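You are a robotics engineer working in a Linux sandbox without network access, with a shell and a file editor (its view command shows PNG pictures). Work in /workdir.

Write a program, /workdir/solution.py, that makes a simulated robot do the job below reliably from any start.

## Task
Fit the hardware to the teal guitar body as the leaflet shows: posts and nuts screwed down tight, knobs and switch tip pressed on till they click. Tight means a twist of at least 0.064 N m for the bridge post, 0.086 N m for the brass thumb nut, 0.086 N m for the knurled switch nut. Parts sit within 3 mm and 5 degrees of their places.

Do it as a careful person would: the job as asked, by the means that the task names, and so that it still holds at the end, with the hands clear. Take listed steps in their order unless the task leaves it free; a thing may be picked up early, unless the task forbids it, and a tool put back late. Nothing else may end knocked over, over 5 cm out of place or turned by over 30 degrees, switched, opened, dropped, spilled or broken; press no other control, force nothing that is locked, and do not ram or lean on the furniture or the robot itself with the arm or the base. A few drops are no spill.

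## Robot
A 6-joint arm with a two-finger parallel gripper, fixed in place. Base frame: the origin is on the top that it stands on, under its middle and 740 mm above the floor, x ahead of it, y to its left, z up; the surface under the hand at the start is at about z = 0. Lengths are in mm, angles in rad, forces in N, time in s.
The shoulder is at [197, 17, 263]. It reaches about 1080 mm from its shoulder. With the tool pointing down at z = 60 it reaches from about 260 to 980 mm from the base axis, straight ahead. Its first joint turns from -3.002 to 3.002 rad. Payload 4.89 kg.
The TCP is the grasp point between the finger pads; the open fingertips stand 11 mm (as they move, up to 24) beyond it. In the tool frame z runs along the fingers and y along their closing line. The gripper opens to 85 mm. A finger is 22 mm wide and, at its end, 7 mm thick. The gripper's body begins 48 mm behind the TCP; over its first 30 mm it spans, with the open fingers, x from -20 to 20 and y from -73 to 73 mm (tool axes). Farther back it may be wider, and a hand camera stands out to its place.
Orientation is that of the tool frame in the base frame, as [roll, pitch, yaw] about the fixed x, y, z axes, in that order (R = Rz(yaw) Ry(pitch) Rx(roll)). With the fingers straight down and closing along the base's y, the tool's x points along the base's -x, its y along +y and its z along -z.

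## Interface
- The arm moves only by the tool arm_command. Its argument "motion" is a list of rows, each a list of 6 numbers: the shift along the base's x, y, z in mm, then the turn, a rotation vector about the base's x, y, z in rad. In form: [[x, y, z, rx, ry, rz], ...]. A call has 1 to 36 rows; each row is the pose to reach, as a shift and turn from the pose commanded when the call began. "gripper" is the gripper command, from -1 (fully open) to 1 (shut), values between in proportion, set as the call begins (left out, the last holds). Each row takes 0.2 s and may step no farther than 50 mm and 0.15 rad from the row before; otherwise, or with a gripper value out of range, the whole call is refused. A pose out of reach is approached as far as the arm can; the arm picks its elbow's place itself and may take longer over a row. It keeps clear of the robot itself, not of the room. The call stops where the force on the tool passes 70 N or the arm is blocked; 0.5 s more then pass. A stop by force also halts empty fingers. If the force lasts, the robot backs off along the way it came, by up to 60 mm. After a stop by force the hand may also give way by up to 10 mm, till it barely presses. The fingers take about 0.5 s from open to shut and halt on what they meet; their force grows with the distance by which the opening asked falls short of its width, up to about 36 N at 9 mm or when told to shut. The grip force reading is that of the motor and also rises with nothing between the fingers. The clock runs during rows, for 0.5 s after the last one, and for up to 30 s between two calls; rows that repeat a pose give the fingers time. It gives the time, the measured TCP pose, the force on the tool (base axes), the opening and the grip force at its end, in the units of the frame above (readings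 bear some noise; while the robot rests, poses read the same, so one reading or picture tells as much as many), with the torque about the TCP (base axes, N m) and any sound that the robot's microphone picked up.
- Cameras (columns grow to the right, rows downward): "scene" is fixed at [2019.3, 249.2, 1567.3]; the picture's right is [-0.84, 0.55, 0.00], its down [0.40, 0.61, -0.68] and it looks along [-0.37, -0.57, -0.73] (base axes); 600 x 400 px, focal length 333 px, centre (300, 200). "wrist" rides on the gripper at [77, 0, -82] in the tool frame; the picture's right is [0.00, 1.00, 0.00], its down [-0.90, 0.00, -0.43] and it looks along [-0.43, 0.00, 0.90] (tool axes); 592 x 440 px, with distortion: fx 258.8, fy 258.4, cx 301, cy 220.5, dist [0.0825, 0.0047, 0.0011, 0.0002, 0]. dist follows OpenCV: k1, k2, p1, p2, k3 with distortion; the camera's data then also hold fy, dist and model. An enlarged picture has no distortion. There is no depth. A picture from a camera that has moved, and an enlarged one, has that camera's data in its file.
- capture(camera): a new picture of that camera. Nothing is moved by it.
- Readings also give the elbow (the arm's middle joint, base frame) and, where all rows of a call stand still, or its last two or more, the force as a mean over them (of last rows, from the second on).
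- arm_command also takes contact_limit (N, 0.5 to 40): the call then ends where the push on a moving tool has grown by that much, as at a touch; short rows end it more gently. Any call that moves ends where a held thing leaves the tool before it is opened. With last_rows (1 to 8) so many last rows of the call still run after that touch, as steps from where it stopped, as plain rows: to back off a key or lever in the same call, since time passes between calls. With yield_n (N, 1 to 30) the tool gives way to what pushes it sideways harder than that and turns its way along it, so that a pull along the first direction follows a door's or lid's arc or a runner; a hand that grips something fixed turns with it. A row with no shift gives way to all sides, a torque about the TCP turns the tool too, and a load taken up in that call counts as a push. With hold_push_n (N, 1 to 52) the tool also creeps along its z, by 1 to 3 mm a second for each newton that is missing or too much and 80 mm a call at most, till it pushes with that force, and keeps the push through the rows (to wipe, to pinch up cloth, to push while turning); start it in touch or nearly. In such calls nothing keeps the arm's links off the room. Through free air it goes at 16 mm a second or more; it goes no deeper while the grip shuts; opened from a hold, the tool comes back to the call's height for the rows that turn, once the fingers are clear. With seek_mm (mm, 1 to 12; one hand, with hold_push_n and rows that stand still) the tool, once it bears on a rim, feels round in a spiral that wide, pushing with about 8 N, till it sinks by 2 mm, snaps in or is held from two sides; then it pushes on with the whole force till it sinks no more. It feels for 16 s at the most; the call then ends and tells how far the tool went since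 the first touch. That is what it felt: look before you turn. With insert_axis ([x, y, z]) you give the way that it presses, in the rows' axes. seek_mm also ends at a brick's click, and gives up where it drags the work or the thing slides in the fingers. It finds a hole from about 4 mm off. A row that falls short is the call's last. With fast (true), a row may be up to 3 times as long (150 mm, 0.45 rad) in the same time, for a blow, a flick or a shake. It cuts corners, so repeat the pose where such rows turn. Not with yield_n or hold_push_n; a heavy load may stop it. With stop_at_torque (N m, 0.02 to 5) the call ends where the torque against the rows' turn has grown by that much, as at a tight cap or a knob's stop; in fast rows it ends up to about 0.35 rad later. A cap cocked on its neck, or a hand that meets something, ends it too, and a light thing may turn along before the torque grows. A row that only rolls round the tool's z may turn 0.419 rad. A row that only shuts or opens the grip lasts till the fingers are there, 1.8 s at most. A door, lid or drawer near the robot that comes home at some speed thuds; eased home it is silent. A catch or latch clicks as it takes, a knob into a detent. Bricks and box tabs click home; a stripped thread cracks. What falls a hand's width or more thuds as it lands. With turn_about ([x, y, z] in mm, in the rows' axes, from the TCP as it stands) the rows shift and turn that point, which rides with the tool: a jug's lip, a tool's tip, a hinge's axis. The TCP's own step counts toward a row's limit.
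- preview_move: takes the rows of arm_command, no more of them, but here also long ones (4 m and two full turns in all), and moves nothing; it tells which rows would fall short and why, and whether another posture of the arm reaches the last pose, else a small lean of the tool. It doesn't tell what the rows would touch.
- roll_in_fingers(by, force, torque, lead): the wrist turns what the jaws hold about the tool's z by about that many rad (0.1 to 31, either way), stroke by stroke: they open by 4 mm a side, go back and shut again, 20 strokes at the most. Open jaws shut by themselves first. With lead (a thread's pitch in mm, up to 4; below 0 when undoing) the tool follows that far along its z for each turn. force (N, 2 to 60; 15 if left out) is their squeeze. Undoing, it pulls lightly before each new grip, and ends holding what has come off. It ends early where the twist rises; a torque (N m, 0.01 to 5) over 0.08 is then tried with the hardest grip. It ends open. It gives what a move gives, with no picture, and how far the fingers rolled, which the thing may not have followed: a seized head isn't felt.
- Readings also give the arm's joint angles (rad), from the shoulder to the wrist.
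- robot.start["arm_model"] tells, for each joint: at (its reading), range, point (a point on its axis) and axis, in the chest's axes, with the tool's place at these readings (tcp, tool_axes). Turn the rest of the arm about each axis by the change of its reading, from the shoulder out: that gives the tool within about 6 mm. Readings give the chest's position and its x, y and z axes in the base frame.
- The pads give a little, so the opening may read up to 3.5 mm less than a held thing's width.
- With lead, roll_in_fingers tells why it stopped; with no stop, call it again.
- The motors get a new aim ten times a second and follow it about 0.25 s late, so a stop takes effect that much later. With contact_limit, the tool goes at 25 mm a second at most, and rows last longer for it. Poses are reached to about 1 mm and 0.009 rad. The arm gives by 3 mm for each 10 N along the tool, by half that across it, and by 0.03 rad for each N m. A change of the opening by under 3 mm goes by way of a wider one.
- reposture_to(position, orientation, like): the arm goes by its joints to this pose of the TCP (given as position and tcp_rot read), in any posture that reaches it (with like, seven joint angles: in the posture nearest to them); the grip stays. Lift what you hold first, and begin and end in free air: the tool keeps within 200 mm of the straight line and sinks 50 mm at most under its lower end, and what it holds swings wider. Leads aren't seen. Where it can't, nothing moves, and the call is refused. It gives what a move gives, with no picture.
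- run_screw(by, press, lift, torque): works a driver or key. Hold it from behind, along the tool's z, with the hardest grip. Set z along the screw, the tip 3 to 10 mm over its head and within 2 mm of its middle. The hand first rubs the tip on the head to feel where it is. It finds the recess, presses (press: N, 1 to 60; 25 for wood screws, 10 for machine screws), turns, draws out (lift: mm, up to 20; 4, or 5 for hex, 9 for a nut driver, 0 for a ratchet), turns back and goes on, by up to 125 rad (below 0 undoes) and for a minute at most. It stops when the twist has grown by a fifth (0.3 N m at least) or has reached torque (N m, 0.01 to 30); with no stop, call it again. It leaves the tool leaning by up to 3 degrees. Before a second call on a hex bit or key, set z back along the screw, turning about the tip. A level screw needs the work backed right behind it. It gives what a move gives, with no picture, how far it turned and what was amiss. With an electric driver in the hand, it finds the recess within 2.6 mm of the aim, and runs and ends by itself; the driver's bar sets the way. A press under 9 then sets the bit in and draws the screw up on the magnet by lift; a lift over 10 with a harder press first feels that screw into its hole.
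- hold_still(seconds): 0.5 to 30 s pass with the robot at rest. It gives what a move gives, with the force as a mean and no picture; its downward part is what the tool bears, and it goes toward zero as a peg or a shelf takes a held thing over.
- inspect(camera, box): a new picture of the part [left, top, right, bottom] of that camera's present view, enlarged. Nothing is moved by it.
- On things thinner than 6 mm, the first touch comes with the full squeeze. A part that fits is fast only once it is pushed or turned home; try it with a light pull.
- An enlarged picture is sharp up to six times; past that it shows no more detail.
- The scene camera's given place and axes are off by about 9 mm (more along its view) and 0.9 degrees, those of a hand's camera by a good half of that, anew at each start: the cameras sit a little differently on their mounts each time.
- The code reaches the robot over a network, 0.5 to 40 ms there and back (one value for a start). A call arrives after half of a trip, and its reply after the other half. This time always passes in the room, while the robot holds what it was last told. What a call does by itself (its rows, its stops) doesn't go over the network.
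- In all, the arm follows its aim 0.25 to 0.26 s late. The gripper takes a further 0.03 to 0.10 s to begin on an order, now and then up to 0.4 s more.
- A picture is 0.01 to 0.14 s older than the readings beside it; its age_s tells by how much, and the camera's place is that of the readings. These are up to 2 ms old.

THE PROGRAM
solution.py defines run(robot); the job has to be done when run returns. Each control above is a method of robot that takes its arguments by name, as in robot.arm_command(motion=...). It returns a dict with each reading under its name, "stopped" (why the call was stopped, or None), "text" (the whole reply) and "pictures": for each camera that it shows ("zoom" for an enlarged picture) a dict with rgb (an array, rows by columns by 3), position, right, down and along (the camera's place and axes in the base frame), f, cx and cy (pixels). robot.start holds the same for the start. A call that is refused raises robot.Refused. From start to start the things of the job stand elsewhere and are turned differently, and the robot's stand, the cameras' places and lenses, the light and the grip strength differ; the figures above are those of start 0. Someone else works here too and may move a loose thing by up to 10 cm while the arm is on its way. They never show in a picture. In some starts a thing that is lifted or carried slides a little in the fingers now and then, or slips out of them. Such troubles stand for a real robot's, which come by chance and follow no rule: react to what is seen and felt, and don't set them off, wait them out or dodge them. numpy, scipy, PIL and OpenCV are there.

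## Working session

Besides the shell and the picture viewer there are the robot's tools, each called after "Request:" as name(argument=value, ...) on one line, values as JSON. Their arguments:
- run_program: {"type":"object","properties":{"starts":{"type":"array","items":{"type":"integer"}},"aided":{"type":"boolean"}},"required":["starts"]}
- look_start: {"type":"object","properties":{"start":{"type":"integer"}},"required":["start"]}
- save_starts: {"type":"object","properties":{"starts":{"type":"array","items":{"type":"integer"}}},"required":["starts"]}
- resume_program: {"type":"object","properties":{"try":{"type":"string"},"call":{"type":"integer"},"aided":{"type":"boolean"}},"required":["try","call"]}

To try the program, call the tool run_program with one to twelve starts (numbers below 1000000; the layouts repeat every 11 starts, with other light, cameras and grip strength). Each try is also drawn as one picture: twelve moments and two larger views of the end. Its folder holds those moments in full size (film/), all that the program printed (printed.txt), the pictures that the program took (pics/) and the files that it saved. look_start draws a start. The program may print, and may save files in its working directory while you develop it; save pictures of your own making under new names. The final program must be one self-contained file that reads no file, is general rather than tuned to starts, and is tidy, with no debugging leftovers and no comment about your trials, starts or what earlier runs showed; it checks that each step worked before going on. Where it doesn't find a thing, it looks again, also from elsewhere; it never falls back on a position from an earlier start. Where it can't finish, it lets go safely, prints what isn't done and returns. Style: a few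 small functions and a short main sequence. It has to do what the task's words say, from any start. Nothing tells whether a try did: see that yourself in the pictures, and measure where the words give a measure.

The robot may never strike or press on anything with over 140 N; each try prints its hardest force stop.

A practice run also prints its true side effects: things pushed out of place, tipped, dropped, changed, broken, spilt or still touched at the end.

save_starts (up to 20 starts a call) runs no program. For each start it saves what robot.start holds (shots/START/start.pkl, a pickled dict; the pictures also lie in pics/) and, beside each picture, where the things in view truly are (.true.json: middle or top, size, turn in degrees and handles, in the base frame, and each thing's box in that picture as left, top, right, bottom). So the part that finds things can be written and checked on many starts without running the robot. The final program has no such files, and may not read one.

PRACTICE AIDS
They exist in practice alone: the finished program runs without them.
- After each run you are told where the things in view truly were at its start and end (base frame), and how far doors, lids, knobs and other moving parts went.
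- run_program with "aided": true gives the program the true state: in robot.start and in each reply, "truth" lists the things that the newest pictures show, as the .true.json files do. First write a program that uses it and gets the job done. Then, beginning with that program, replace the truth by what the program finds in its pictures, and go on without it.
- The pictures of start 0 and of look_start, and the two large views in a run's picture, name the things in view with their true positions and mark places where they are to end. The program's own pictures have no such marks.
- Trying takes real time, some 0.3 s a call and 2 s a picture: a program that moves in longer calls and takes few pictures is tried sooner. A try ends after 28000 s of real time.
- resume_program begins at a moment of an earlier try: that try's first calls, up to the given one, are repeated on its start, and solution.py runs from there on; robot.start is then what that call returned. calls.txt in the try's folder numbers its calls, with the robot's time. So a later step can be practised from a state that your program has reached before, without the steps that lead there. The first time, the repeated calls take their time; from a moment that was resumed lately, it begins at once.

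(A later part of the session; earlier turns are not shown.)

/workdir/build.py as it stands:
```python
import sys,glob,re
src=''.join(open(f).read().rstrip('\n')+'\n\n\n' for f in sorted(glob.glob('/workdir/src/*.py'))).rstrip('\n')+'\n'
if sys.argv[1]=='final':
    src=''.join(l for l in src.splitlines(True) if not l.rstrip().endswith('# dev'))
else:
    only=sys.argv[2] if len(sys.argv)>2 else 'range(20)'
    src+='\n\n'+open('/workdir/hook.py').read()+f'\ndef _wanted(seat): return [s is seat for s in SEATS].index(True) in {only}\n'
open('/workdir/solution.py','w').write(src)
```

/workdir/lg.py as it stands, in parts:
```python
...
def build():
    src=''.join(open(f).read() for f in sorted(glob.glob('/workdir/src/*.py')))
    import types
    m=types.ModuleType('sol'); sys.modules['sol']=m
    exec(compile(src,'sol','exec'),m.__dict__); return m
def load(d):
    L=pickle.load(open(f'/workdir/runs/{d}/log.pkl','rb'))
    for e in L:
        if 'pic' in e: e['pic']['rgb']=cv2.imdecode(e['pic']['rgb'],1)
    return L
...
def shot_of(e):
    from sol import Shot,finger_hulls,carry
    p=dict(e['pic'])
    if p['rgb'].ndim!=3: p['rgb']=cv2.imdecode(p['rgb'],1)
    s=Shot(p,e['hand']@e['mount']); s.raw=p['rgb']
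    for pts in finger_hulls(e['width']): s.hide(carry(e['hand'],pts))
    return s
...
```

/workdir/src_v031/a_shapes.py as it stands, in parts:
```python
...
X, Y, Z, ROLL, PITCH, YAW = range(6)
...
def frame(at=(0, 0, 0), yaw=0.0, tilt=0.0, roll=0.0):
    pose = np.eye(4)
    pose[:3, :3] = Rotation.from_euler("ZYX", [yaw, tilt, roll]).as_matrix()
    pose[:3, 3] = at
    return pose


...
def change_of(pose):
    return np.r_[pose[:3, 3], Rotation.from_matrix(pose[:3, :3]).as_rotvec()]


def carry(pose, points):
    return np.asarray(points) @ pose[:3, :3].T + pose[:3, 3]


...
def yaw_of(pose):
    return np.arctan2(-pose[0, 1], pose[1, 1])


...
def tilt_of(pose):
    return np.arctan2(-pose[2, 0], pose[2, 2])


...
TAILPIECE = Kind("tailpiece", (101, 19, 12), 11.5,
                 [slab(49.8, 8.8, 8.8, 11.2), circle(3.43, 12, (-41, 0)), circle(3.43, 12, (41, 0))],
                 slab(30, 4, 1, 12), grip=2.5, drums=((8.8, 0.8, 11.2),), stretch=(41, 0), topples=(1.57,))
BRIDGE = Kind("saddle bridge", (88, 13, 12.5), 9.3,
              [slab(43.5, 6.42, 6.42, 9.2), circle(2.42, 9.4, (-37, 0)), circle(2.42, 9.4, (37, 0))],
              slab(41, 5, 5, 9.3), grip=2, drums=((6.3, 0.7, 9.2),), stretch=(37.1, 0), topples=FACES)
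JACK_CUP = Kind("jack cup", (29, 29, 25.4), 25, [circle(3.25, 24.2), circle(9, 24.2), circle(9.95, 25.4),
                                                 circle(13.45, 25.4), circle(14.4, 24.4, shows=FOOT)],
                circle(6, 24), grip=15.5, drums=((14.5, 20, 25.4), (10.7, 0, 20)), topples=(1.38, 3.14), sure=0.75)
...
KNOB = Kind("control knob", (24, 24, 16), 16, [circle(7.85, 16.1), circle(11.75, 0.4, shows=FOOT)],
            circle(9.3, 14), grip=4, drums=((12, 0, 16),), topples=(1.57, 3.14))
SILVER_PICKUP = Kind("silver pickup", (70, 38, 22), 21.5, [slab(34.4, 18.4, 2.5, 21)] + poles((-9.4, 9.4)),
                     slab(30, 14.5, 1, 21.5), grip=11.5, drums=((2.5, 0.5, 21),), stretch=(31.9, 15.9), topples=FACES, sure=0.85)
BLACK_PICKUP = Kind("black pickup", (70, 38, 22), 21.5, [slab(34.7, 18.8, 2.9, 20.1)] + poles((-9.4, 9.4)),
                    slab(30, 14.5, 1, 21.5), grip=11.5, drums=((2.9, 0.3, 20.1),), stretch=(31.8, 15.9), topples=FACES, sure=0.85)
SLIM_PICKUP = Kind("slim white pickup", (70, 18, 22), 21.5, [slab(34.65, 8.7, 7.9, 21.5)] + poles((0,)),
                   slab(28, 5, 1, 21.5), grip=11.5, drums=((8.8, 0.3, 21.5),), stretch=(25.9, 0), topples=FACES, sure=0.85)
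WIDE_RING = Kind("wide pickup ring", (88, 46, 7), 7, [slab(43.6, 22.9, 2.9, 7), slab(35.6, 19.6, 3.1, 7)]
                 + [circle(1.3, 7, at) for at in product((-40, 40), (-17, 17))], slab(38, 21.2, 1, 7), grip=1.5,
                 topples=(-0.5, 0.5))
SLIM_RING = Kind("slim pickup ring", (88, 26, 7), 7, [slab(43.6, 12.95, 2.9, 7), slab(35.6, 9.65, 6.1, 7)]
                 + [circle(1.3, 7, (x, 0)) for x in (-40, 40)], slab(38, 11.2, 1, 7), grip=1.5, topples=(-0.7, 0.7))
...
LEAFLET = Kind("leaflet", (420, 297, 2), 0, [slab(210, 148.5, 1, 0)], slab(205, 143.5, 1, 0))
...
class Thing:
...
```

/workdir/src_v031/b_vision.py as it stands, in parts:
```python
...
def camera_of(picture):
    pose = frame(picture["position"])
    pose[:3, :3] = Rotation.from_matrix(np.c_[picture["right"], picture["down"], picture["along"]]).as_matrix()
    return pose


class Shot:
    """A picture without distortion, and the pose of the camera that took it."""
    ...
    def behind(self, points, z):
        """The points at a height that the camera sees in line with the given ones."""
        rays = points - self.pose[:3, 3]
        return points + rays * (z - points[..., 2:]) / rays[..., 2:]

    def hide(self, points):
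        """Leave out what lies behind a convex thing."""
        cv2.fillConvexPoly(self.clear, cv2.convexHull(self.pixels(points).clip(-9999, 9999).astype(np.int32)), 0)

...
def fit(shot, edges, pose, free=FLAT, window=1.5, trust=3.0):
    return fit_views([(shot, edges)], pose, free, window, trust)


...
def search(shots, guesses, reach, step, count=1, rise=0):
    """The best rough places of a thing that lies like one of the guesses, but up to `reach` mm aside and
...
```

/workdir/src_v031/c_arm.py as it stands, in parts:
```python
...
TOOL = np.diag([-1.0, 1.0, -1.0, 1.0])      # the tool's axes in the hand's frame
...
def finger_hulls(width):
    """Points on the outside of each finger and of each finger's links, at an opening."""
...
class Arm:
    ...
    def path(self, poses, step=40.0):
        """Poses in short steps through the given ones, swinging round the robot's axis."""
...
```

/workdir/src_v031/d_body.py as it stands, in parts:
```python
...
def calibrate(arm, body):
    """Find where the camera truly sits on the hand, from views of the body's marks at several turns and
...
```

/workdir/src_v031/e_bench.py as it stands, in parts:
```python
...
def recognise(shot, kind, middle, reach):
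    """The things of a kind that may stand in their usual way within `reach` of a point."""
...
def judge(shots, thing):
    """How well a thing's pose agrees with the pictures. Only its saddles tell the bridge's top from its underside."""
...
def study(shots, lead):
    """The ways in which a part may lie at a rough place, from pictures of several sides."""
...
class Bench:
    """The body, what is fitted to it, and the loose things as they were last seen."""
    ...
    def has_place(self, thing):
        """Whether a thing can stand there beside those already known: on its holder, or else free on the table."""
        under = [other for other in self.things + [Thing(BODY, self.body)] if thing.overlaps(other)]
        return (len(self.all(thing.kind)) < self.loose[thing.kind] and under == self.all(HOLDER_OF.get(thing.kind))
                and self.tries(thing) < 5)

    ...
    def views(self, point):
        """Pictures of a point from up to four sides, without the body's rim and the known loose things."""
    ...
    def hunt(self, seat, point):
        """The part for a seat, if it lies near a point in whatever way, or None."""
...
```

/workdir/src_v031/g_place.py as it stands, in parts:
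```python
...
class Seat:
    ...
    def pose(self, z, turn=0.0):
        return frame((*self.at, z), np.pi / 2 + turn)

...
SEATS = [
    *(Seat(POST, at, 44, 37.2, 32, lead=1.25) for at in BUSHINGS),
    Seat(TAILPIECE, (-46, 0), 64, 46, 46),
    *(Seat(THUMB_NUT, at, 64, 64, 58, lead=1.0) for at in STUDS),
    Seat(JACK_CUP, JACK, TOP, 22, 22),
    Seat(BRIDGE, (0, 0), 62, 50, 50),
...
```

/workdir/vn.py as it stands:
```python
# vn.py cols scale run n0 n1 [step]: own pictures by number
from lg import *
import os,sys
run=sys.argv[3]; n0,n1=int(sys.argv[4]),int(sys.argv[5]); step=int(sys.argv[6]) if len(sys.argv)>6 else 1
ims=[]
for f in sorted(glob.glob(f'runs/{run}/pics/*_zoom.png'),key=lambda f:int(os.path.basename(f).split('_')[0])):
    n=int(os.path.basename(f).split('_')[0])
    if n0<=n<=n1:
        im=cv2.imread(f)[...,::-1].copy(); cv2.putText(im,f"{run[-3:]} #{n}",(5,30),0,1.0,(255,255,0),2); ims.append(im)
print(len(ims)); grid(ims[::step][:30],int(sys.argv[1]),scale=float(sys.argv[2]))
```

```bash
cd /workdir && cat > ih3.py <<'E'
from lg import *
S=build(); from sol import *
K={k.name:k for k in vars(S).values() if isinstance(k,Kind)}
D=pickle.load(open('ih2.pkl','rb'))
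for run,name,i0,i1,held,g,e in sorted(D,key=lambda o:o[1]):
    kind=K[name]; r=[]
    for x in (g,e):
        s=shot_of(x); pose=x['hand']@held
        p0,s0=fit(s,kind.edges,pose,kind.free,1.0)
        p,sh=fit(s,kind.edges,pose,(*kind.free,Z,PITCH),1.0,5.0)
        c=change_of(inv(pose)@p); r.append(np.r_[c[0],c[2],np.degrees(c[4]),s0,sh])
    print(f'{run[:3]}_{run[-3:]} {name[:12]:12} {i1:3} tilt {tilt_of(inv(held)):.1f} grasp',r[0],' later-grasp',(r[1]-r[0])[:3],r[1][3:])
E
python ih3.py
```

```text
027_143 black pickup  86 tilt 0.0 grasp [-0.3   0.35  0.02  0.93  0.94]  later-grasp [ 0.03 -0.04 -0.01] [0.93 0.94]
027_152 black pickup  82 tilt 0.0 grasp [-0.37  0.44  0.04  0.91  0.96]  later-grasp [ 0.09 -0.11 -0.06] [0.93 0.96]
027_143 brass thumb   38 tilt 0.0 grasp [-0.29  0.38 -0.15  0.88  0.87]  later-grasp [ 0.43 -0.43 -0.44] [0.93 0.92]
027_143 brass thumb   43 tilt -0.0 grasp [-0.19  0.32 -0.47  0.93  0.93]  later-grasp [ 0.01 -0.04 -0.02] [0.92 0.93]
027_152 brass thumb   34 tilt -0.0 grasp [-0.18  0.31 -0.35  0.94  0.93]  later-grasp [ 0.13 -0.18 -0.09] [0.93 0.93]
027_152 brass thumb   39 tilt -0.0 grasp [-0.53  0.69 -0.05  0.94  0.94]  later-grasp [ 0.31 -0.31 -0.47] [0.91 0.9 ]
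029_165 brass thumb   59 tilt 0.0 grasp [-0.29  0.41 -0.18  0.9   0.88]  later-grasp [ 0.4  -0.43 -0.36] [0.9  0.91]
029_171 brass thumb   54 tilt 0.2 grasp [ 0.42 -0.2  -2.19  0.71  0.7 ]  later-grasp [-0.95  1.35  2.17] [0.83 0.86]
027_143 bridge post   22 tilt -0.0 grasp [-0.09  0.26 -0.36  0.86  0.86]  later-grasp [ 0.35 -0.31 -0.19] [0.91 0.91]
027_143 bridge post   27 tilt 0.0 grasp [-0.01  0.23 -0.52  0.86  0.87]  later-grasp [ 0.17 -0.23  0.06] [0.9  0.89]
027_152 bridge post   18 tilt -0.0 grasp [-0.06  0.17 -0.23  0.9   0.89]  later-grasp [ 0.05 -0.05 -0.07] [0.87 0.86]
027_152 bridge post   23 tilt 0.0 grasp [-0.08  0.33 -0.52  0.86  0.86]  later-grasp [ 0.1  -0.13 -0.06] [0.84 0.83]
029_165 bridge post   29 tilt -0.0 grasp [ 0.55 -0.5  -0.48  0.87  0.86]  later-grasp [ 0.1  -0.1  -0.06] [0.84 0.86]
029_171 bridge post   29 tilt 0.0 grasp [ 0.31 -0.25 -0.39  0.83  0.85]  later-grasp [ 0.08 -0.02 -0.12] [0.89 0.92]
030_168 bridge post   22 tilt -0.0 grasp [ 0.13  0.03 -0.44  0.9   0.89]  later-grasp [ 0.2  -0.2  -0.09] [0.88 0.87]
030_168 bridge post   27 tilt 0.0 grasp [-0.17  0.48 -0.48  0.88  0.88]  later-grasp [ 0.17 -0.25  0.04] [0.86 0.85]
030_169 bridge post   29 tilt -0.0 grasp [ 0.28 -0.27 -0.18  0.88  0.86]  later-grasp [-0.08  0.01  0.14] [0.89 0.9 ]
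030_169 bridge post   60 tilt -0.4 grasp [ 2.86 -2.54  5.79  0.34  0.33]  later-grasp [-2.17  0.73 -0.32] [0.1  0.12]
030_170 bridge post   18 tilt 0.2 grasp [-0.2   0.15  0.46  0.85  0.86]  later-grasp [ 0.03 -0.07  0.02] [0.79 0.85]
030_170 bridge post   26 tilt 0.4 grasp [ 0.22 -0.14 -0.6   0.7   0.71]  later-grasp [-0.48  0.47  1.21] [0.74 0.73]
025_128 control knob  66 tilt 0.0 grasp [ 0.41 -0.43 -0.48  0.86  0.96]  later-grasp [ 0.02 -0.03  0.01] [0.89 0.99]
025_130 control knob 106 tilt 0.0 grasp [-0.36  0.51 -0.12  0.94  0.94]  later-grasp [ 0.18 -0.15 -0.22] [0.97 0.95]
027_143 control knob 115 tilt 0.2 grasp [-0.56  0.8   0.32  0.86  0.85]  later-grasp [ 0.26 -0.51  0.02] [0.96 0.96]
027_143 control knob 120 tilt 0.0 grasp [-0.47  0.69 -0.31  0.84  0.85]  later-grasp [ 0.11 -0.09 -0.13] [0.97 0.97]
027_143 control knob 125 tilt 0.0 grasp [-0.4   0.49 -0.08  0.89  0.9 ]  later-grasp [ 0.19 -0.15 -0.25] [0.96 0.96]
027_143 control knob 130 tilt -0.0 grasp [-0.67  0.83 -0.14  0.86  0.9 ]  later-grasp [ 0.4  -0.31 -0.46] [0.97 0.98]
027_152 control knob 111 tilt -0.0 grasp [-0.45  0.53  0.06  0.96  0.91]  later-grasp [ 0.24 -0.22 -0.29] [1. 1.]
027_152 control knob 116 tilt 0.0 grasp [-0.48  0.61 -0.02  0.96  0.96]  later-grasp [ 0.39 -0.34 -0.4 ] [0.98 1.  ]
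027_152 control knob 121 tilt -0.0 grasp [-0.47  0.64 -0.06  0.97  0.94]  later-grasp [ 0.17 -0.14 -0.18] [0.99 0.94]
027_152 control knob 126 tilt -0.0 grasp [-0.27  0.4  -0.19  0.96  0.97]  later-grasp [ 0.24 -0.2  -0.26] [0.99 0.97]
029_165 control knob  71 tilt -0.0 grasp [-0.09  0.3  -0.64  1.    1.  ]  later-grasp [ 0.02 -0.02 -0.03] [1. 1.]
029_171 control knob  69 tilt 0.2 grasp [ 0.87 -2.1   0.95  0.5   0.62]  later-grasp [-0.52  1.25 -0.82] [0.96 0.99]
025_130 jack cup      33 tilt 0.0 grasp [ 0.04  0.02 -0.15  0.93  0.94]  later-grasp [-0.02 -0.    0.01] [0.95 0.95]
027_143 jack cup      48 tilt -0.0 grasp [ 0.11 -0.   -0.22  0.92  0.93]  later-grasp [-0.11  0.04  0.1 ] [0.93 0.92]
027_152 jack cup      44 tilt 0.0 grasp [ 0.06 -0.13  0.1   0.92  0.93]  later-grasp [ 0.17 -0.14 -0.19] [0.93 0.94]
030_169 jack cup      82 tilt -0.0 grasp [-0.41  0.44  0.13  0.95  0.95]  later-grasp [ 0.14 -0.11 -0.17] [0.96 0.97]
027_143 saddle bridg  54 tilt -0.0 grasp [ 0.17 -0.41  0.05  0.81  0.83]  later-grasp [-0.66  0.76  0.45] [0.86 0.88]
027_152 saddle bridg  50 tilt -0.0 grasp [-0.38  0.32  0.44  0.85  0.9 ]  later-grasp [-0.11  0.15  0.03] [0.91 0.9 ]
030_168 saddle bridg 104 tilt -0.0 grasp [-0.5   0.55 -0.3   0.7   0.84]  later-grasp [-0.31  0.63  0.76] [0.72 0.89]
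030_169 saddle bridg  95 tilt -0.0 grasp [-0.51  0.49  0.04  0.87  0.9 ]  later-grasp [-0.43  0.54  0.43] [0.84 0.92]
030_170 saddle bridg  66 tilt 0.0 grasp [-0.26  0.17 -0.4   0.77  0.82]  later-grasp [-0.63  0.97  0.77] [0.68 0.87]
027_143 silver picku  74 tilt 0.0 grasp [-0.03  0.2  -0.22  0.71  0.71]  later-grasp [-0.21  0.05  0.3 ] [0.73 0.73]
027_152 silver picku  70 tilt 0.0 grasp [-0.09  0.09  0.07  0.75  0.75]  later-grasp [-0.04  0.01  0.07] [0.74 0.75]
029_163 silver picku  41 tilt -0.0 grasp [ 0.06  0.03 -0.17  0.73  0.74]  later-grasp [-0.09  0.02  0.15] [0.72 0.72]
029_164 silver picku  43 tilt -0.0 grasp [-0.11  0.27 -0.13  0.72  0.77]  later-grasp [-0.09 -0.08  0.2 ] [0.74 0.75]
029_166 silver picku  25 tilt -0.0 grasp [-1.2   1.49  1.07  0.1   0.12]  later-grasp [ 0.14 -0.08 -0.17] [0.1  0.11]
029_167 silver picku  25 tilt 0.0 grasp [-2.71  2.36  1.96  0.07  0.07]  later-grasp [ 3.01 -1.91 -2.1 ] [0.09 0.08]
027_143 slim pickup   98 tilt -0.0 grasp [-0.57  0.78  0.57  0.89  0.91]  later-grasp [-0.02  0.02 -0.  ] [0.84 0.91]
027_152 slim pickup   94 tilt -0.0 grasp [-0.49  0.72  0.44  0.95  0.96]  later-grasp [-0.11  0.15  0.07] [0.8  0.83]
029_163 slim pickup   85 tilt 0.0 grasp [-0.64  0.93  0.57  0.8   0.91]  later-grasp [-0.11  0.17  0.11] [0.77 0.88]
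029_164 slim pickup   88 tilt -0.0 grasp [-0.89  1.57  0.45  0.61  0.88]  later-grasp [-0.09  0.09  0.01] [0.5  0.76]
029_166 slim pickup   64 tilt 0.0 grasp [-1.24  1.55  0.53  0.55  0.94]  later-grasp [-0.43  0.45  0.22] [0.6  0.73]
029_167 slim pickup   76 tilt -0.0 grasp [-0.6   1.12  0.42  0.66  0.99]  later-grasp [-0.11  0.15  0.08] [0.66 0.82]
029_172 slim pickup  101 tilt -0.0 grasp [-0.59  0.91  0.58  0.88  0.92]  later-grasp [-0.12  0.19  0.11] [0.78 0.83]
027_143 slim white p  80 tilt 0.0 grasp [-1.03  1.09  0.49  0.9   0.97]  later-grasp [-0.7   0.69  0.37] [0.86 0.93]
027_152 slim white p  76 tilt -0.0 grasp [-1.76  1.8   0.99  0.89  0.96]  later-grasp [-0.08  0.06  0.04] [0.86 0.94]
029_163 slim white p  59 tilt 0.0 grasp [-4.52  4.69  0.23  0.24  0.38]  later-grasp [ 3.53 -2.5  -1.96] [0.29 0.26]
029_164 slim white p  62 tilt -0.0 grasp [-1.29  1.44  0.74  0.89  0.95]  later-grasp [-0.43  0.4   0.24] [0.88 0.96]
029_166 slim white p  38 tilt 0.0 grasp [-1.76  1.91  1.07  0.87  0.94]  later-grasp [-0.23  0.21  0.12] [0.84 0.89]
029_167 slim white p  50 tilt -0.0 grasp [-1.45  1.55  0.51  0.7   0.94]  later-grasp [-0.2   0.18  0.  ] [0.6  0.95]
029_172 slim white p  75 tilt -0.0 grasp [ 0.28 -0.45  0.17  0.93  0.96]  later-grasp [-1.72  1.8   1.15] [0.95 0.92]
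029_173 slim white p  78 tilt 0.0 grasp [-0.87  1.01  0.56  0.89  0.93]  later-grasp [-0.44  0.52  0.4 ] [0.82 0.85]
027_143 switch disc   60 tilt 0.6 grasp [-0.2   0.89 -0.15  0.83  0.75]  later-grasp [-0.01  0.03 -0.05] [0.91 0.79]
027_152 switch disc   56 tilt 0.4 grasp [-0.45  0.64 -1.46  0.65  0.79]  later-grasp [ 0.03 -0.07 -0.11] [0.7  0.74]
029_173 switch disc   42 tilt 0.6 grasp [ 0.19 -0.93 -2.72  0.95  0.94]  later-grasp [-0.19  1.1   3.06] [0.91 0.89]
027_143 switch nut    66 tilt 0.6 grasp [-0.05  0.48 -0.02  0.79  0.79]  later-grasp [-0.02  0.1   0.17] [0.99 0.99]
027_152 switch nut    62 tilt 0.6 grasp [-0.07  0.42  0.26  0.75  0.73]  later-grasp [-0.03  0.14  0.14] [1. 1.]
029_173 switch nut    55 tilt 0.4 grasp [-0.15  0.63 -0.19  0.86  0.86]  later-grasp [ 0.02  0.06 -0.18] [0.75 0.76]
025_130 switch tip    86 tilt 0.6 grasp [-0.33  1.45  0.96  0.57  0.88]  later-grasp [-0.61  5.39 -0.82] [0.46 0.38]
027_143 switch tip   110 tilt 0.6 grasp [ 0.04 -4.03  3.08  0.9   0.97]  later-grasp [-0.05  0.41  0.35] [0.86 0.97]
027_152 switch tip   106 tilt 0.8 grasp [ 0.32  3.29 -0.82  0.7   0.98]  later-grasp [-0.08 -1.75  0.11] [0.98 1.  ]
029_173 switch tip    91 tilt 0.4 grasp [ 1.07 -6.78  6.4   0.74  0.93]  later-grasp [ 0.22 -0.94  0.51] [0.71 0.93]
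030_168 switch tip   117 tilt 0.9 grasp [-0.77 -5.77 -4.87  0.73  0.85]  later-grasp [-0.21 -1.33 -0.95] [0.73 0.99]
030_170 switch tip   106 tilt -0.4 grasp [-1.8  -0.01  2.56  0.42  0.53]  later-grasp [ 0.5  -1.32  0.02] [0.43 0.48]
027_143 tailpiece     32 tilt -0.0 grasp [-1.44  2.    1.25  0.77  0.84]  later-grasp [ 1.25 -1.73 -1.29] [0.98 0.98]
027_152 tailpiece     28 tilt -0.0 grasp [ 0.11 -0.12 -0.27  0.82  0.8 ]  later-grasp [-0.14  0.19  0.1 ] [1. 1.]
029_165 tailpiece     46 tilt 0.0 grasp [-0.05  0.12 -0.12  0.98  0.99]  later-grasp [-0.05  0.05  0.03] [0.99 0.99]
029_171 tailpiece     41 tilt 0.1 grasp [ 1.82 -4.59 -6.71  0.39  0.44]  later-grasp [0.18 0.69 1.37] [0.28 0.4 ]
030_168 tailpiece     59 tilt 0.0 grasp [ 0.05 -0.08  0.11  0.95  0.95]  later-grasp [ 0.12 -0.21 -0.16] [1. 1.]
030_170 tailpiece     47 tilt 0.0 grasp [ 0.05 -0.07 -0.29  0.93  0.91]  later-grasp [-0.03  0.05  0.05] [0.97 0.97]
027_143 wide pickup   92 tilt 0.2 grasp [-0.19  0.38  0.17  0.98  0.98]  later-grasp [-0.08  0.05  0.03] [0.95 0.98]
027_143 wide pickup  104 tilt 0.0 grasp [-0.39  0.57  0.24  0.92  0.98]  later-grasp [-0.05  0.02  0.06] [0.91 0.96]
027_152 wide pickup   88 tilt 0.0 grasp [-0.38  0.59  0.25  0.95  0.98]  later-grasp [-0.04  0.07  0.08] [0.95 0.97]
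027_152 wide pickup  100 tilt 0.2 grasp [-0.16  0.35  0.27  0.98  0.98]  later-grasp [-0.02  0.05  0.04] [0.99 0.99]
029_163 wide pickup   72 tilt 0.1 grasp [-0.9   0.53 -0.82  0.32  0.31]  later-grasp [ 1.74 -1.53  0.38] [0.31 0.34]
029_164 wide pickup   75 tilt 0.0 grasp [-0.37  0.8  -1.37  0.45  0.54]  later-grasp [-0.01  0.06 -0.05] [0.46 0.53]
029_166 wide pickup   51 tilt 0.0 grasp [-0.07  0.12  0.17  0.99  0.99]  later-grasp [-0.09  0.13  0.07] [0.97 0.97]
029_167 wide pickup   63 tilt 0.0 grasp [-0.37  0.75  0.07  0.63  0.98]  later-grasp [-0.02  0.03  0.04] [0.57 0.91]
029_172 wide pickup   88 tilt 0.0 grasp [-0.23  0.29  0.17  0.99  0.99]  later-grasp [-0.08  0.12  0.09] [0.96 0.96]
```

```bash
cd /workdir && rm ih2.pkl && cat > off.py <<'E'
# offline access to a final-build run: calibrated shots
from lg import *
import json,os
S=build(); from sol import *
_R=np.array([[0,1,0],[-0.9,0,-0.43],[-0.43,0,0.9]]).T
_cam=np.eye(4); _cam[:3,:3]=Rotation.from_matrix(_R).as_matrix(); _cam[:3,3]=(77,0,-82); M0=TOOL@_cam
def nums(run): return sorted(int(os.path.basename(f).split('_')[0]) for f in glob.glob(f'runs/{run}/pics/*_zoom.png'))
class Off:
    def __init__(s,run,body):
        s.run,s.mount=run,M0; f=f'runs/{run}/cal.pkl'
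        if os.path.exists(f): s.mount,s.body=pickle.load(open(f,'rb')); return
        s.q=nums(run)[2:10]; s.body=calibrate(s,body); pickle.dump((s.mount,s.body),open(f,'wb'))
    def look(s,*a,**k): return s.pic(s.q.pop(0)) if s.q else None
    def pic(s,n,width=85):
        p=json.load(open(f'runs/{s.run}/pics/{n:03d}_zoom.json')); p['rgb']=cv2.imread(f'runs/{s.run}/pics/{n:03d}_zoom.png')[...,::-1].copy()
        s.pose=camera_of(p)@inv(M0); sh=Shot(p,s.pose@s.mount); sh.raw=p['rgb']; sh.idx=n
        for pts in finger_hulls(width): sh.hide(carry(s.pose,pts))
        return sh
    def grip(s,w): pass
E
cat > e311.py <<'E'
from off import *
import time
o=Off('031_start202',frame((528,260,0),np.pi)); print(o.body[:3,3],np.degrees(yaw_of(o.body)),change_of(inv(M0)@o.mount))
b=Bench(o,o.body,[s.kind for s in SEATS[9:]]); o.leaflet=Thing(LEAFLET,frame((0,0,-999)))
for n in (519,522,533):
    sh=o.pic(n); pt=sh.behind(sh.pose[:3,3]+sh.pose[:3,:3]@np.r_[(np.array([296,220])-sh.centre)/sh.f,1],10)
    for k in (BLACK_PICKUP,SLIM_PICKUP,SILVER_PICKUP,WIDE_RING,SLIM_RING):
        for t in recognise(sh,k,pt,220):
            print(n,k.name,t.middle,round(t.merit,2))
            if b.has_place(t): b.things.append(t)
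o.q=[489,492,496,499]; t0=time.time(); r=b.hunt(SEATS[9],np.array([170,405,20.])); print(time.time()-t0)
E
python e311.py
```

```text
[530.02 260.36   0.32] 179.7178610496978 [-1.84  5.18 11.92 -0.01  0.    0.01]
519 wide pickup ring [ 42.92 268.25   3.5 ] 1.86
519 slim pickup ring [119.98 289.39   3.5 ] 1.9
522 black pickup [203.14 405.32  11.  ] 1.63
522 slim white pickup [130.57 392.32  11.  ] 1.56
522 wide pickup ring [225.71 280.93   3.5 ] 1.84
522 wide pickup ring [ 41.9  267.91   3.5 ] 1.77
522 slim pickup ring [118.98 289.05   3.5 ] 1.9
533 wide pickup ring [ 42.29 267.58   3.5 ] 1.85
533 slim pickup ring [119.34 288.72   3.5 ] 1.9
  hunt [489, 492, 496, 499] [186.24 413.86  26.16] body [ 345. -152.] lean 104 bottom 5.1 0.95
  hunt [489, 492, 496, 499] [168.45 412.97  20.74] body [ 362. -151.] lean 130 bottom -0.9 0.89
  hunt [489, 492, 496, 499] [159.54 412.57  24.95] body [ 371. -150.] lean 99 bottom 4.5 0.88
47.65153527259827
```

```bash
cd /workdir && head -16 runs/031_start201/printed.txt; ls runs/031_start201/pics | grep png | sed 's/_zoom.png//' | sort -n | tr '\n' ' ' | cut -c1-500;  python vn.py 5 0.48 031_start201 150 290
```

```text
bridge post: fitted
bridge post: fitted
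tailpiece: it is not where it was expected, trying again
tailpiece: the fingers did not close on it, trying again
tailpiece: the fingers met something on their way down, trying again
tailpiece: the fingers met something on their way down, trying again
tailpiece: it had to be moved to a freer place, trying again
tailpiece: the fingers met something on their way down, trying again
tailpiece: it had to be moved to a freer place, trying again
tailpiece: the fingers met something on their way down, trying again
tailpiece: the fingers met something on their way down, trying again
tailpiece: it had to be moved to a freer place, trying again
tailpiece: fitted
brass thumb nut: fitted
brass thumb nut: fitted
jack cup: fitted
000_scene.png 000_wrist.png 005 008 012 016 020 023 029 033 037 042 055 059 065 069 076 081 083 088 091 106 114 116 120 124 139 144 163 170 174 179 185 190 211 218 222 227 233 256 263 268 272 278 301 309 313 317 331 334 338 341 346 349 353 365 390 397 400 405 410 433 440 444 448 462 465 469 472 476 480 484 496 523 530 534 538 544 568 575 579 583 589 612 619 623 627 641 644 648 651 677 684 687 691 697 702 704 708 711 720 723 733 737 741 743 747 750 764 768 770 774 777 792 797 799 803 806 814 818 
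16
```

View /workdir/v/a.png

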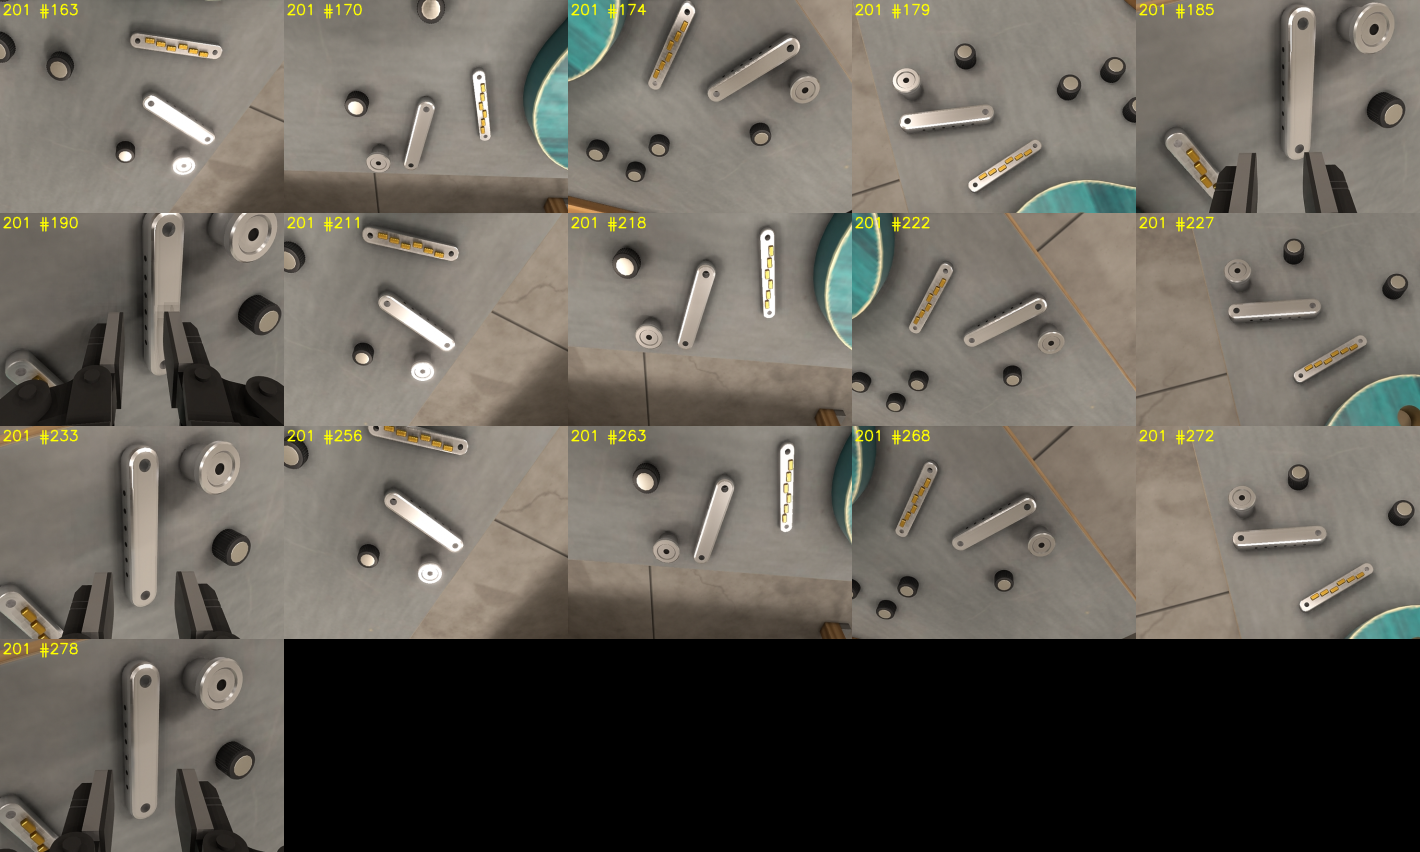

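```bash
cd /workdir && cat > e312.py <<'E'
from off import *
import time
o=Off('031_start201',frame((310,-480,0),np.pi/2)); print(o.body[:3,3],np.degrees(yaw_of(o.body)),change_of(inv(M0)@o.mount))
b=Bench(o,o.body,[s.kind for s in SEATS[2:]]); o.leaflet=Thing(LEAFLET,frame((0,0,-999)))
def centre(sh): return sh.behind(sh.pose[:3,3]+sh.pose[:3,:3]@np.r_[(np.array([296,220])-sh.centre)/sh.f,1],10)
for n in (163,170,174,179):
    sh=o.pic(n)
    for k in (TAILPIECE,BRIDGE,KNOB,JACK_CUP):
        for t in recognise(sh,k,centre(sh),220):
            if k is TAILPIECE: print(n,k.name,t.middle,round(np.degrees(yaw_of(t.pose))),round(t.merit,2)); tp=t
            elif b.has_place(t): b.things.append(t)
for q in ([163,170,174,179],[211,218,222,227]):
    o.q=list(q); t0=time.time(); r=b.hunt(SEATS[2],centre(o.pic(q[0]))); print(time.time()-t0)
    o.q=list(q); shots=b.views(tp.middle)
    for t in study(shots,tp): print('   study',t.middle,np.degrees(Rotation.from_matrix(t.pose[:3,:3]).as_euler('ZYX')),round(t.merit,2),round(judge(shots,t),2))
    print('   level',judge(shots,tp),search(shots,[tp],2,0.9,rise=1.8)[0].merit)
E
python e312.py
```

```text
[ 308.9  -480.19    0.2 ] 89.84932008327428 [-2.7   2.26 -3.28  0.    0.01  0.01]
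163 tailpiece [ 441.65 -743.94    6.  ] 169 1.8
170 tailpiece [ 441.6  -744.05    6.  ] 169 1.68
174 tailpiece [ 441.75 -743.92    6.  ] 169 1.76
179 tailpiece [ 441.87 -743.98    6.  ] 169 1.83
  hunt [163, 170, 174, 179] [ 441.53 -745.53    5.89] body [-265. -133.] lean 25 bottom -3.6 1.37
17.51012134552002
   study [ 441.54 -745.54    5.88] [168.69   0.    25.4 ] 1.37 0.57
   study [ 441.26 -746.08    5.23] [168.59   0.    90.  ] 1.01 0.46
   level 0.7966825914389901 0.7645533084869385
  hunt [211, 218, 222, 227] [ 442.18 -743.08   11.84] body [-263. -134.] lean 102 bottom 1.3 0.97
  hunt [211, 218, 222, 227] [ 439.06 -725.8    16.86] body [-245. -131.] lean 113 bottom 5.8 0.91
  hunt [211, 218, 222, 227] [ 441.77 -726.26   16.51] body [-246. -134.] lean 113 bottom 5.4 0.91
24.885359287261963
   study [ 441.29 -745.78    5.54] [168.42   0.    28.88] 1.37 0.6
   study [ 442.25 -745.63    5.89] [168.33   0.    90.  ] 0.96 0.39
   level 0.743716675370937 0.7543991804122925
```

```bash
cd /workdir && cat > solution.py <<'E'
def run(robot):
    r=robot.start
    print(r['position'],r['tcp_rot'],r['ft_force'],r['grip_width'],r.get('stopped'))
    print(list(r.keys()))
    r=robot.capture(camera='wrist')
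    for t in r.get('truth',[]):
        if any(k in t['name'] for k in ('saddle','cup','teal','post')): print(t)
E
```

```text
(no output)
```

Request:
resume_program(try="031_start209", call=283, aided=true)

```text
start 209: the program ran to its end; ended at 872 s after 1 calls; force stops 0; side effects: gb bridge is still touched; gb tail does not stay where it was left; gb nut1 does not stay where it was left; gb nut0 does not stay where it was left; gb post0 does not stay where it was left; gb post1 does not stay where it was left; picture: runs/033_start209/film.png
truly, at the start (base frame, mm): black pickup middle [426.0, -169.0, 11.0], turned 95.0 degrees; wide pickup ring middle [313.0, -147.0, 4.0], turned 88.0 degrees; slim white pickup middle [452.0, -58.0, 11.0], turned 97.0 degrees; slim pickup ring middle [341.0, -81.0, 4.0], turned 97.0 degrees; silver pickup middle [425.0, 6.0, 11.0], turned 87.0 degrees; wide pickup ring middle [296.0, -17.0, 4.0], turned 82.0 degrees; saddle bridge middle [423.0, -689.0, 6.0], turned 98.0 degrees; tailpiece middle [397.0, -754.0, 6.0], turned 71.0 degrees; jack cup middle [465.0, -813.0, 13.0], turned 116.0 degrees; teal guitar body middle [312.0, -429.0, 35.0], turned 90.0 degrees
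truly, at the end (base frame, mm): black pickup middle [426.0, -169.0, 11.0], turned 95.0 degrees; slim white pickup middle [452.0, -58.0, 11.0], turned 97.0 degrees; slim pickup ring middle [341.0, -81.0, 4.0], turned 97.0 degrees; silver pickup middle [425.0, 6.0, 11.0], turned 87.0 degrees; wide pickup ring middle [296.0, -17.0, 4.0], turned 82.0 degrees; saddle bridge middle [311.0, -477.0, 70.0], turned 94.0 degrees; tailpiece middle [311.0, -524.0, 59.0], turned 90.0 degrees; jack cup middle [364.0, -593.0, 43.0], turned 118.0 degrees; bridge post middle [348.0, -479.0, 53.0], turned 101.0 degrees; bridge post middle [274.0, -479.0, 53.0], turned 102.0 degrees; brass thumb nut middle [271.0, -525.0, 70.0], turned 83.0 degrees; brass thumb nut middle [353.0, -524.0, 70.0], turned 84.0 degrees; control knob middle [304.0, -681.0, 8.0], turned 89.0 degrees; teal guitar body middle [313.0, -429.0, 39.0], turned 90.0 degrees; leaflet middle [19.0, -475.0, 133.0], turned 74.0 degrees; post holder middle [157.0, -788.0, 11.0], turned 99.0 degrees
[310.2, -476.4, 89.3] [3.131, -0.068, 0.07] [0.8, 1.5, -21.1] 12.8 None
['stopped', 'text', 'clock', 'position', 'tcp_rot', 'ft_force', 'mean force', 'wrist_torque', 'grip_width', 'grip_force', 'joint angles', 'elbow', "joints allow a turn about the tool's z of", 'chest position', 'chest axes', 'truth', 'pictures', 'arm_model']
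{'name': 'saddle bridge', 'centre': [311.0, -477.0, 70.0], 'size': [13.0, 88.0, 12.0], 'yaw': 94.0, 'tilt': 8, 'foot_top_z': [58.0, 82.0]}
{'name': 'jack cup', 'centre': [364.0, -593.0, 43.0], 'size': [29.0, 29.0, 25.0], 'yaw': 118.0, 'tilt': 1, 'foot_top_z': [30.0, 56.0]}
{'name': 'bridge post', 'centre': [348.0, -479.0, 53.0], 'size': [18.0, 18.0, 30.0], 'yaw': 101.0, 'tilt': 1, 'foot_top_z': [38.0, 68.0]}
{'name': 'bridge post', 'centre': [274.0, -479.0, 53.0], 'size': [18.0, 18.0, 30.0], 'yaw': 102.0, 'tilt': 1, 'foot_top_z': [38.0, 69.0]}
{'name': 'teal guitar body', 'centre': [313.0, -429.0, 39.0], 'size': [410.0, 309.0, 69.0], 'yaw': 90.0, 'tilt': 1, 'foot_top_z': [-1.0, 80.0]}
{'name': 'post holder', 'centre': [157.0, -788.0, 11.0], 'size': [176.0, 48.0, 21.0], 'yaw': 99.0, 'tilt': 0, 'foot_top_z': [0.0, 21.0]}
```

```bash
cd /workdir && python build.py final; ls v | head -50; ls pics | head; cat hn.py | head -50; cat ed.py; cat bd.sh; cat drop.py
```

```text
a.png
all_s.png
all_w.png
b.png
# hunts of run 029 as offline cases
import lg,pickle,re,glob,sys,time,io,contextlib,numpy as np
S=lg.build()
from sol import *
KINDS={k.name:k for k in [s.kind for s in SEATS]+[POST_HOLDER,SWITCH_HOLDER]}; KINDS['knurled switch nut']=SWITCH_NUT
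class FakeArm: pass
def cases(run):
    t=open(f'runs/{run}/printed.txt').read(); L=pickle.load(open(f'runs/{run}/log.pkl','rb'))
    m=re.search(r'leaflet \[ *([-\d.]+) +([-\d.]+) *\] (-?\d+)',t); b=re.search(r'^body \[ *([-\d.]+) +([-\d.]+) +([-\d.]+) *\] ([-\d.]+)',t,re.M)
    body=frame([float(x) for x in b.groups()[:3]],np.radians(float(b[4])))
    leaf=Thing(LEAFLET,body@frame((float(m[1]),float(m[2]),0),np.radians(float(m[3])))@LEAN)
    out=[]; idx=None
    for l in t.splitlines():
        if l.startswith('====='):
            m=re.match(r'===== (.*) (\(.*\))',l); seat=[s for s in SEATS if s.kind.name==m[1] and s.at==eval(m[2])][0]
        m=re.match(r'  hunt (\[.*?\])',l)
        if m: idx=eval(m[1])
        m=re.match(r'  TRUTH (.*) hunt at \[(.*?)\]',l)
        if m and idx:
            T=list(eval(m[1])); point=np.array([float(x) for x in m[2].split()])
            known={}
            for e in L[:idx[-1]+1]:
                seen={}
                for q in e['truth'] or []: seen.setdefault(q['name'],[]).append(q)
                for n,qs in seen.items():
                    if n in KINDS:
                        cap=sum(s.kind is KINDS[n] for s in SEATS) or 1
                        known[n]=(qs+[o for o in known.get(n,[]) if all(norm(np.subtract(o['centre'],q['centre']))>5 for q in qs)])[:cap]
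            out.append(dict(run=run,seat=seat,idx=idx,point=point,truth=T,body=body,leaf=leaf,known=known,L=L)); idx=None
    return out
def bench_of(c):
    a=FakeArm(); a.leaflet=c['leaf']; b=Bench(a,c['body'],[s.kind for s in SEATS])
    for n,qs in c['known'].items():
        k=KINDS[n]
        for q in qs:
            if k is c['seat'].kind and any(norm(np.subtract(q['centre'],T[0]))<4 for T in c['truth']): continue
            if q['tilt']>10: continue
            yaw=np.radians(q['yaw']+(90 if q['size'][0]<q['size'][1] else 0))
            th=Thing(k,frame((*q['centre'][:2],q['foot_top_z'][0]),yaw))
            if q['foot_top_z'][1]>43 and k not in (POST_HOLDER,SWITCH_HOLDER): b.mount(Thing(k,inv(c['body'])@th.pose))
            elif k is not c['seat'].kind or b.loose[k]>1: b.things.append(th)
    it=iter(c['idx'])
    def look(*a,**k):
        i=next(it,None)
        if i is not None: sh=lg.shot_of(c['L'][i]); sh.idx=i; return sh
    a.look=look; a.grip=lambda w:None
    return b
def runhunt(c):
    b=bench_of(c); f=io.StringIO(); t0=time.process_time()
    with contextlib.redirect_stdout(f): r=b.hunt(c['seat'],c['point'])
def sub(f,*pairs):
    f='/workdir/src/'+f+'.py'; s=open(f).read()
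    for a,b in pairs:
        assert s.count(a)==1,(f,a,s.count(a))
        s=s.replace(a,b)
    open(f,'w').write(s)
def between(f,a,b,new):
    f='/workdir/src/'+f+'.py'; s=open(f).read(); i=s.index(a); j=s.index(b,i) if b else len(s)
    open(f,'w').write(s[:i]+new+s[j:])
# bd.sh "[[indices],...]" topple_probability   (-(100+i): fit without a drop)
cd /workdir && python build.py dev && echo "SETS=$1; TOPPLE=$2" >> solution.py && cat drop.py >> solution.py && python -c "import solution"
# development experiment: let each part fall once on purpose
_DROP=dict(armed=False,rng=None,set=None)
_install3=install
def install(arm,bench,seat):
    if _DROP['rng'] is None:
        _DROP['rng']=rng=np.random.default_rng(int(arm.lens['rgb'].sum())); _DROP['set']=SETS[rng.integers(len(SETS))]; print('SET',_DROP['set'])
    n=[s is seat for s in SEATS].index(True)
    if n not in [abs(k)-100*(k<0) for k in _DROP['set']]: return
    _DROP['armed']=n in _DROP['set']
    _install3(arm,bench,seat); print('  DONE',seat.kind.name,arm.reply['clock'])
_hunt3=Bench.hunt
def _hunt4(self,seat,point):
    t0=_tm.process_time(); r=_hunt3(self,seat,point)
    name={'switch nut':'knurled switch nut'}.get(seat.kind.name,seat.kind.name)
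    T={(tuple(t['centre']),t['tilt'],t['yaw']) for e in _LOG[-4:] for t in e['truth'] or [] if t['name']==name and all(norm(np.array(t['centre'])-o.middle)>4 for o in self.things+self.fixtures()[len(PEGS):])}
    print('  TRUTH',T,'hunt at',point,self.arm.reply['clock'],'cpu',round(_tm.process_time()-t0)); return r
Bench.hunt=_hunt4
_bring=bring
def bring(arm,bench,kind,held,places,aside=0.0):
    rng=_DROP['rng']
    if not _DROP['armed']: return _bring(arm,bench,kind,held,places,aside)
    _DROP['armed']=False
    move=arm.move
    def half(*poses,**k): move(*poses[:max(int(len(poses)*rng.uniform(0.1,1.05)),1)],**k)
    arm.move=half
    try: _bring(arm,bench,kind,held,places,aside)
    finally: del arm.move
    about=arm.pose@held
    if rng.random()<TOPPLE and kind not in (WIDE_RING,SLIM_RING,DISC):
        a=rng.uniform(0.6,0.95)
        turn=frame(tilt=a if tilt_of(inv(held))<0.1 else -a) if kind.round else frame(roll=rng.choice([-a,a]))
        goal=raised(frame(about[:3,3],yaw_of(arm.pose))@turn@inv(frame(about[:3,3],yaw_of(arm.pose)))@arm.pose,10)
        if arm.reaches([raised(arm.pose,14),goal]) and bench.crowding(carry(goal,hand_hull(50)))<5: arm.move(raised(arm.pose,14),goal)
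    print('  DROP at',(arm.pose@held)[:3,3],'body frame',carry(inv(bench.body),(arm.pose@held)[:3,3]))
    arm.grip(kind.size[1]+14)
    raise Trouble('dropped on purpose')
```

```bash
cd /workdir && tail -12 hn.py; python vn.py 2 1.2 031_start201 8 8; cp v/a.png v/b.png; python vn.py 2 1.2 031_start202 519 519; python -c "
import cv2,numpy as np
a=cv2.imread('v/b.png');b=cv2.imread('v/a.png');w=a.shape[1]//2
cv2.imwrite('v/a.png',np.hstack([a[:,:w],b[:,:w]]))"
```

```text
        for c in cases(f'029_start{s}'):
            T=c['truth'][0] if c['truth'] else None
            near=T and norm(np.subtract(T[0][:2],c['point'][:2]))<80
            key=(s,c['seat'].kind.name,T and T[0]) if near else (s,c['idx'][0])
            if key in seen: continue
            seen.add(key); c['near']=bool(near); c['T']=T; yield c
if __name__=='__main__':
    for c in allcases(eval(sys.argv[1])):
        kind,T,near=c['seat'].kind,c['T'],c['near']
        if len(sys.argv)>2 and not eval(sys.argv[2]): continue
        r,tail,dt=runhunt(c) if len(sys.argv)<4 else (None,[],0)
        print(c['run'][-3:],c['idx'][0],f'{kind.name:18s}','near' if near else 'far ',T and T[1],r and f"d{min(norm(r.middle-x[0]) for x in c['truth']) if T else -1:.1f} z{r.bottom:.1f}",tail,round(dt),'s',flush=True)
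1
1
```

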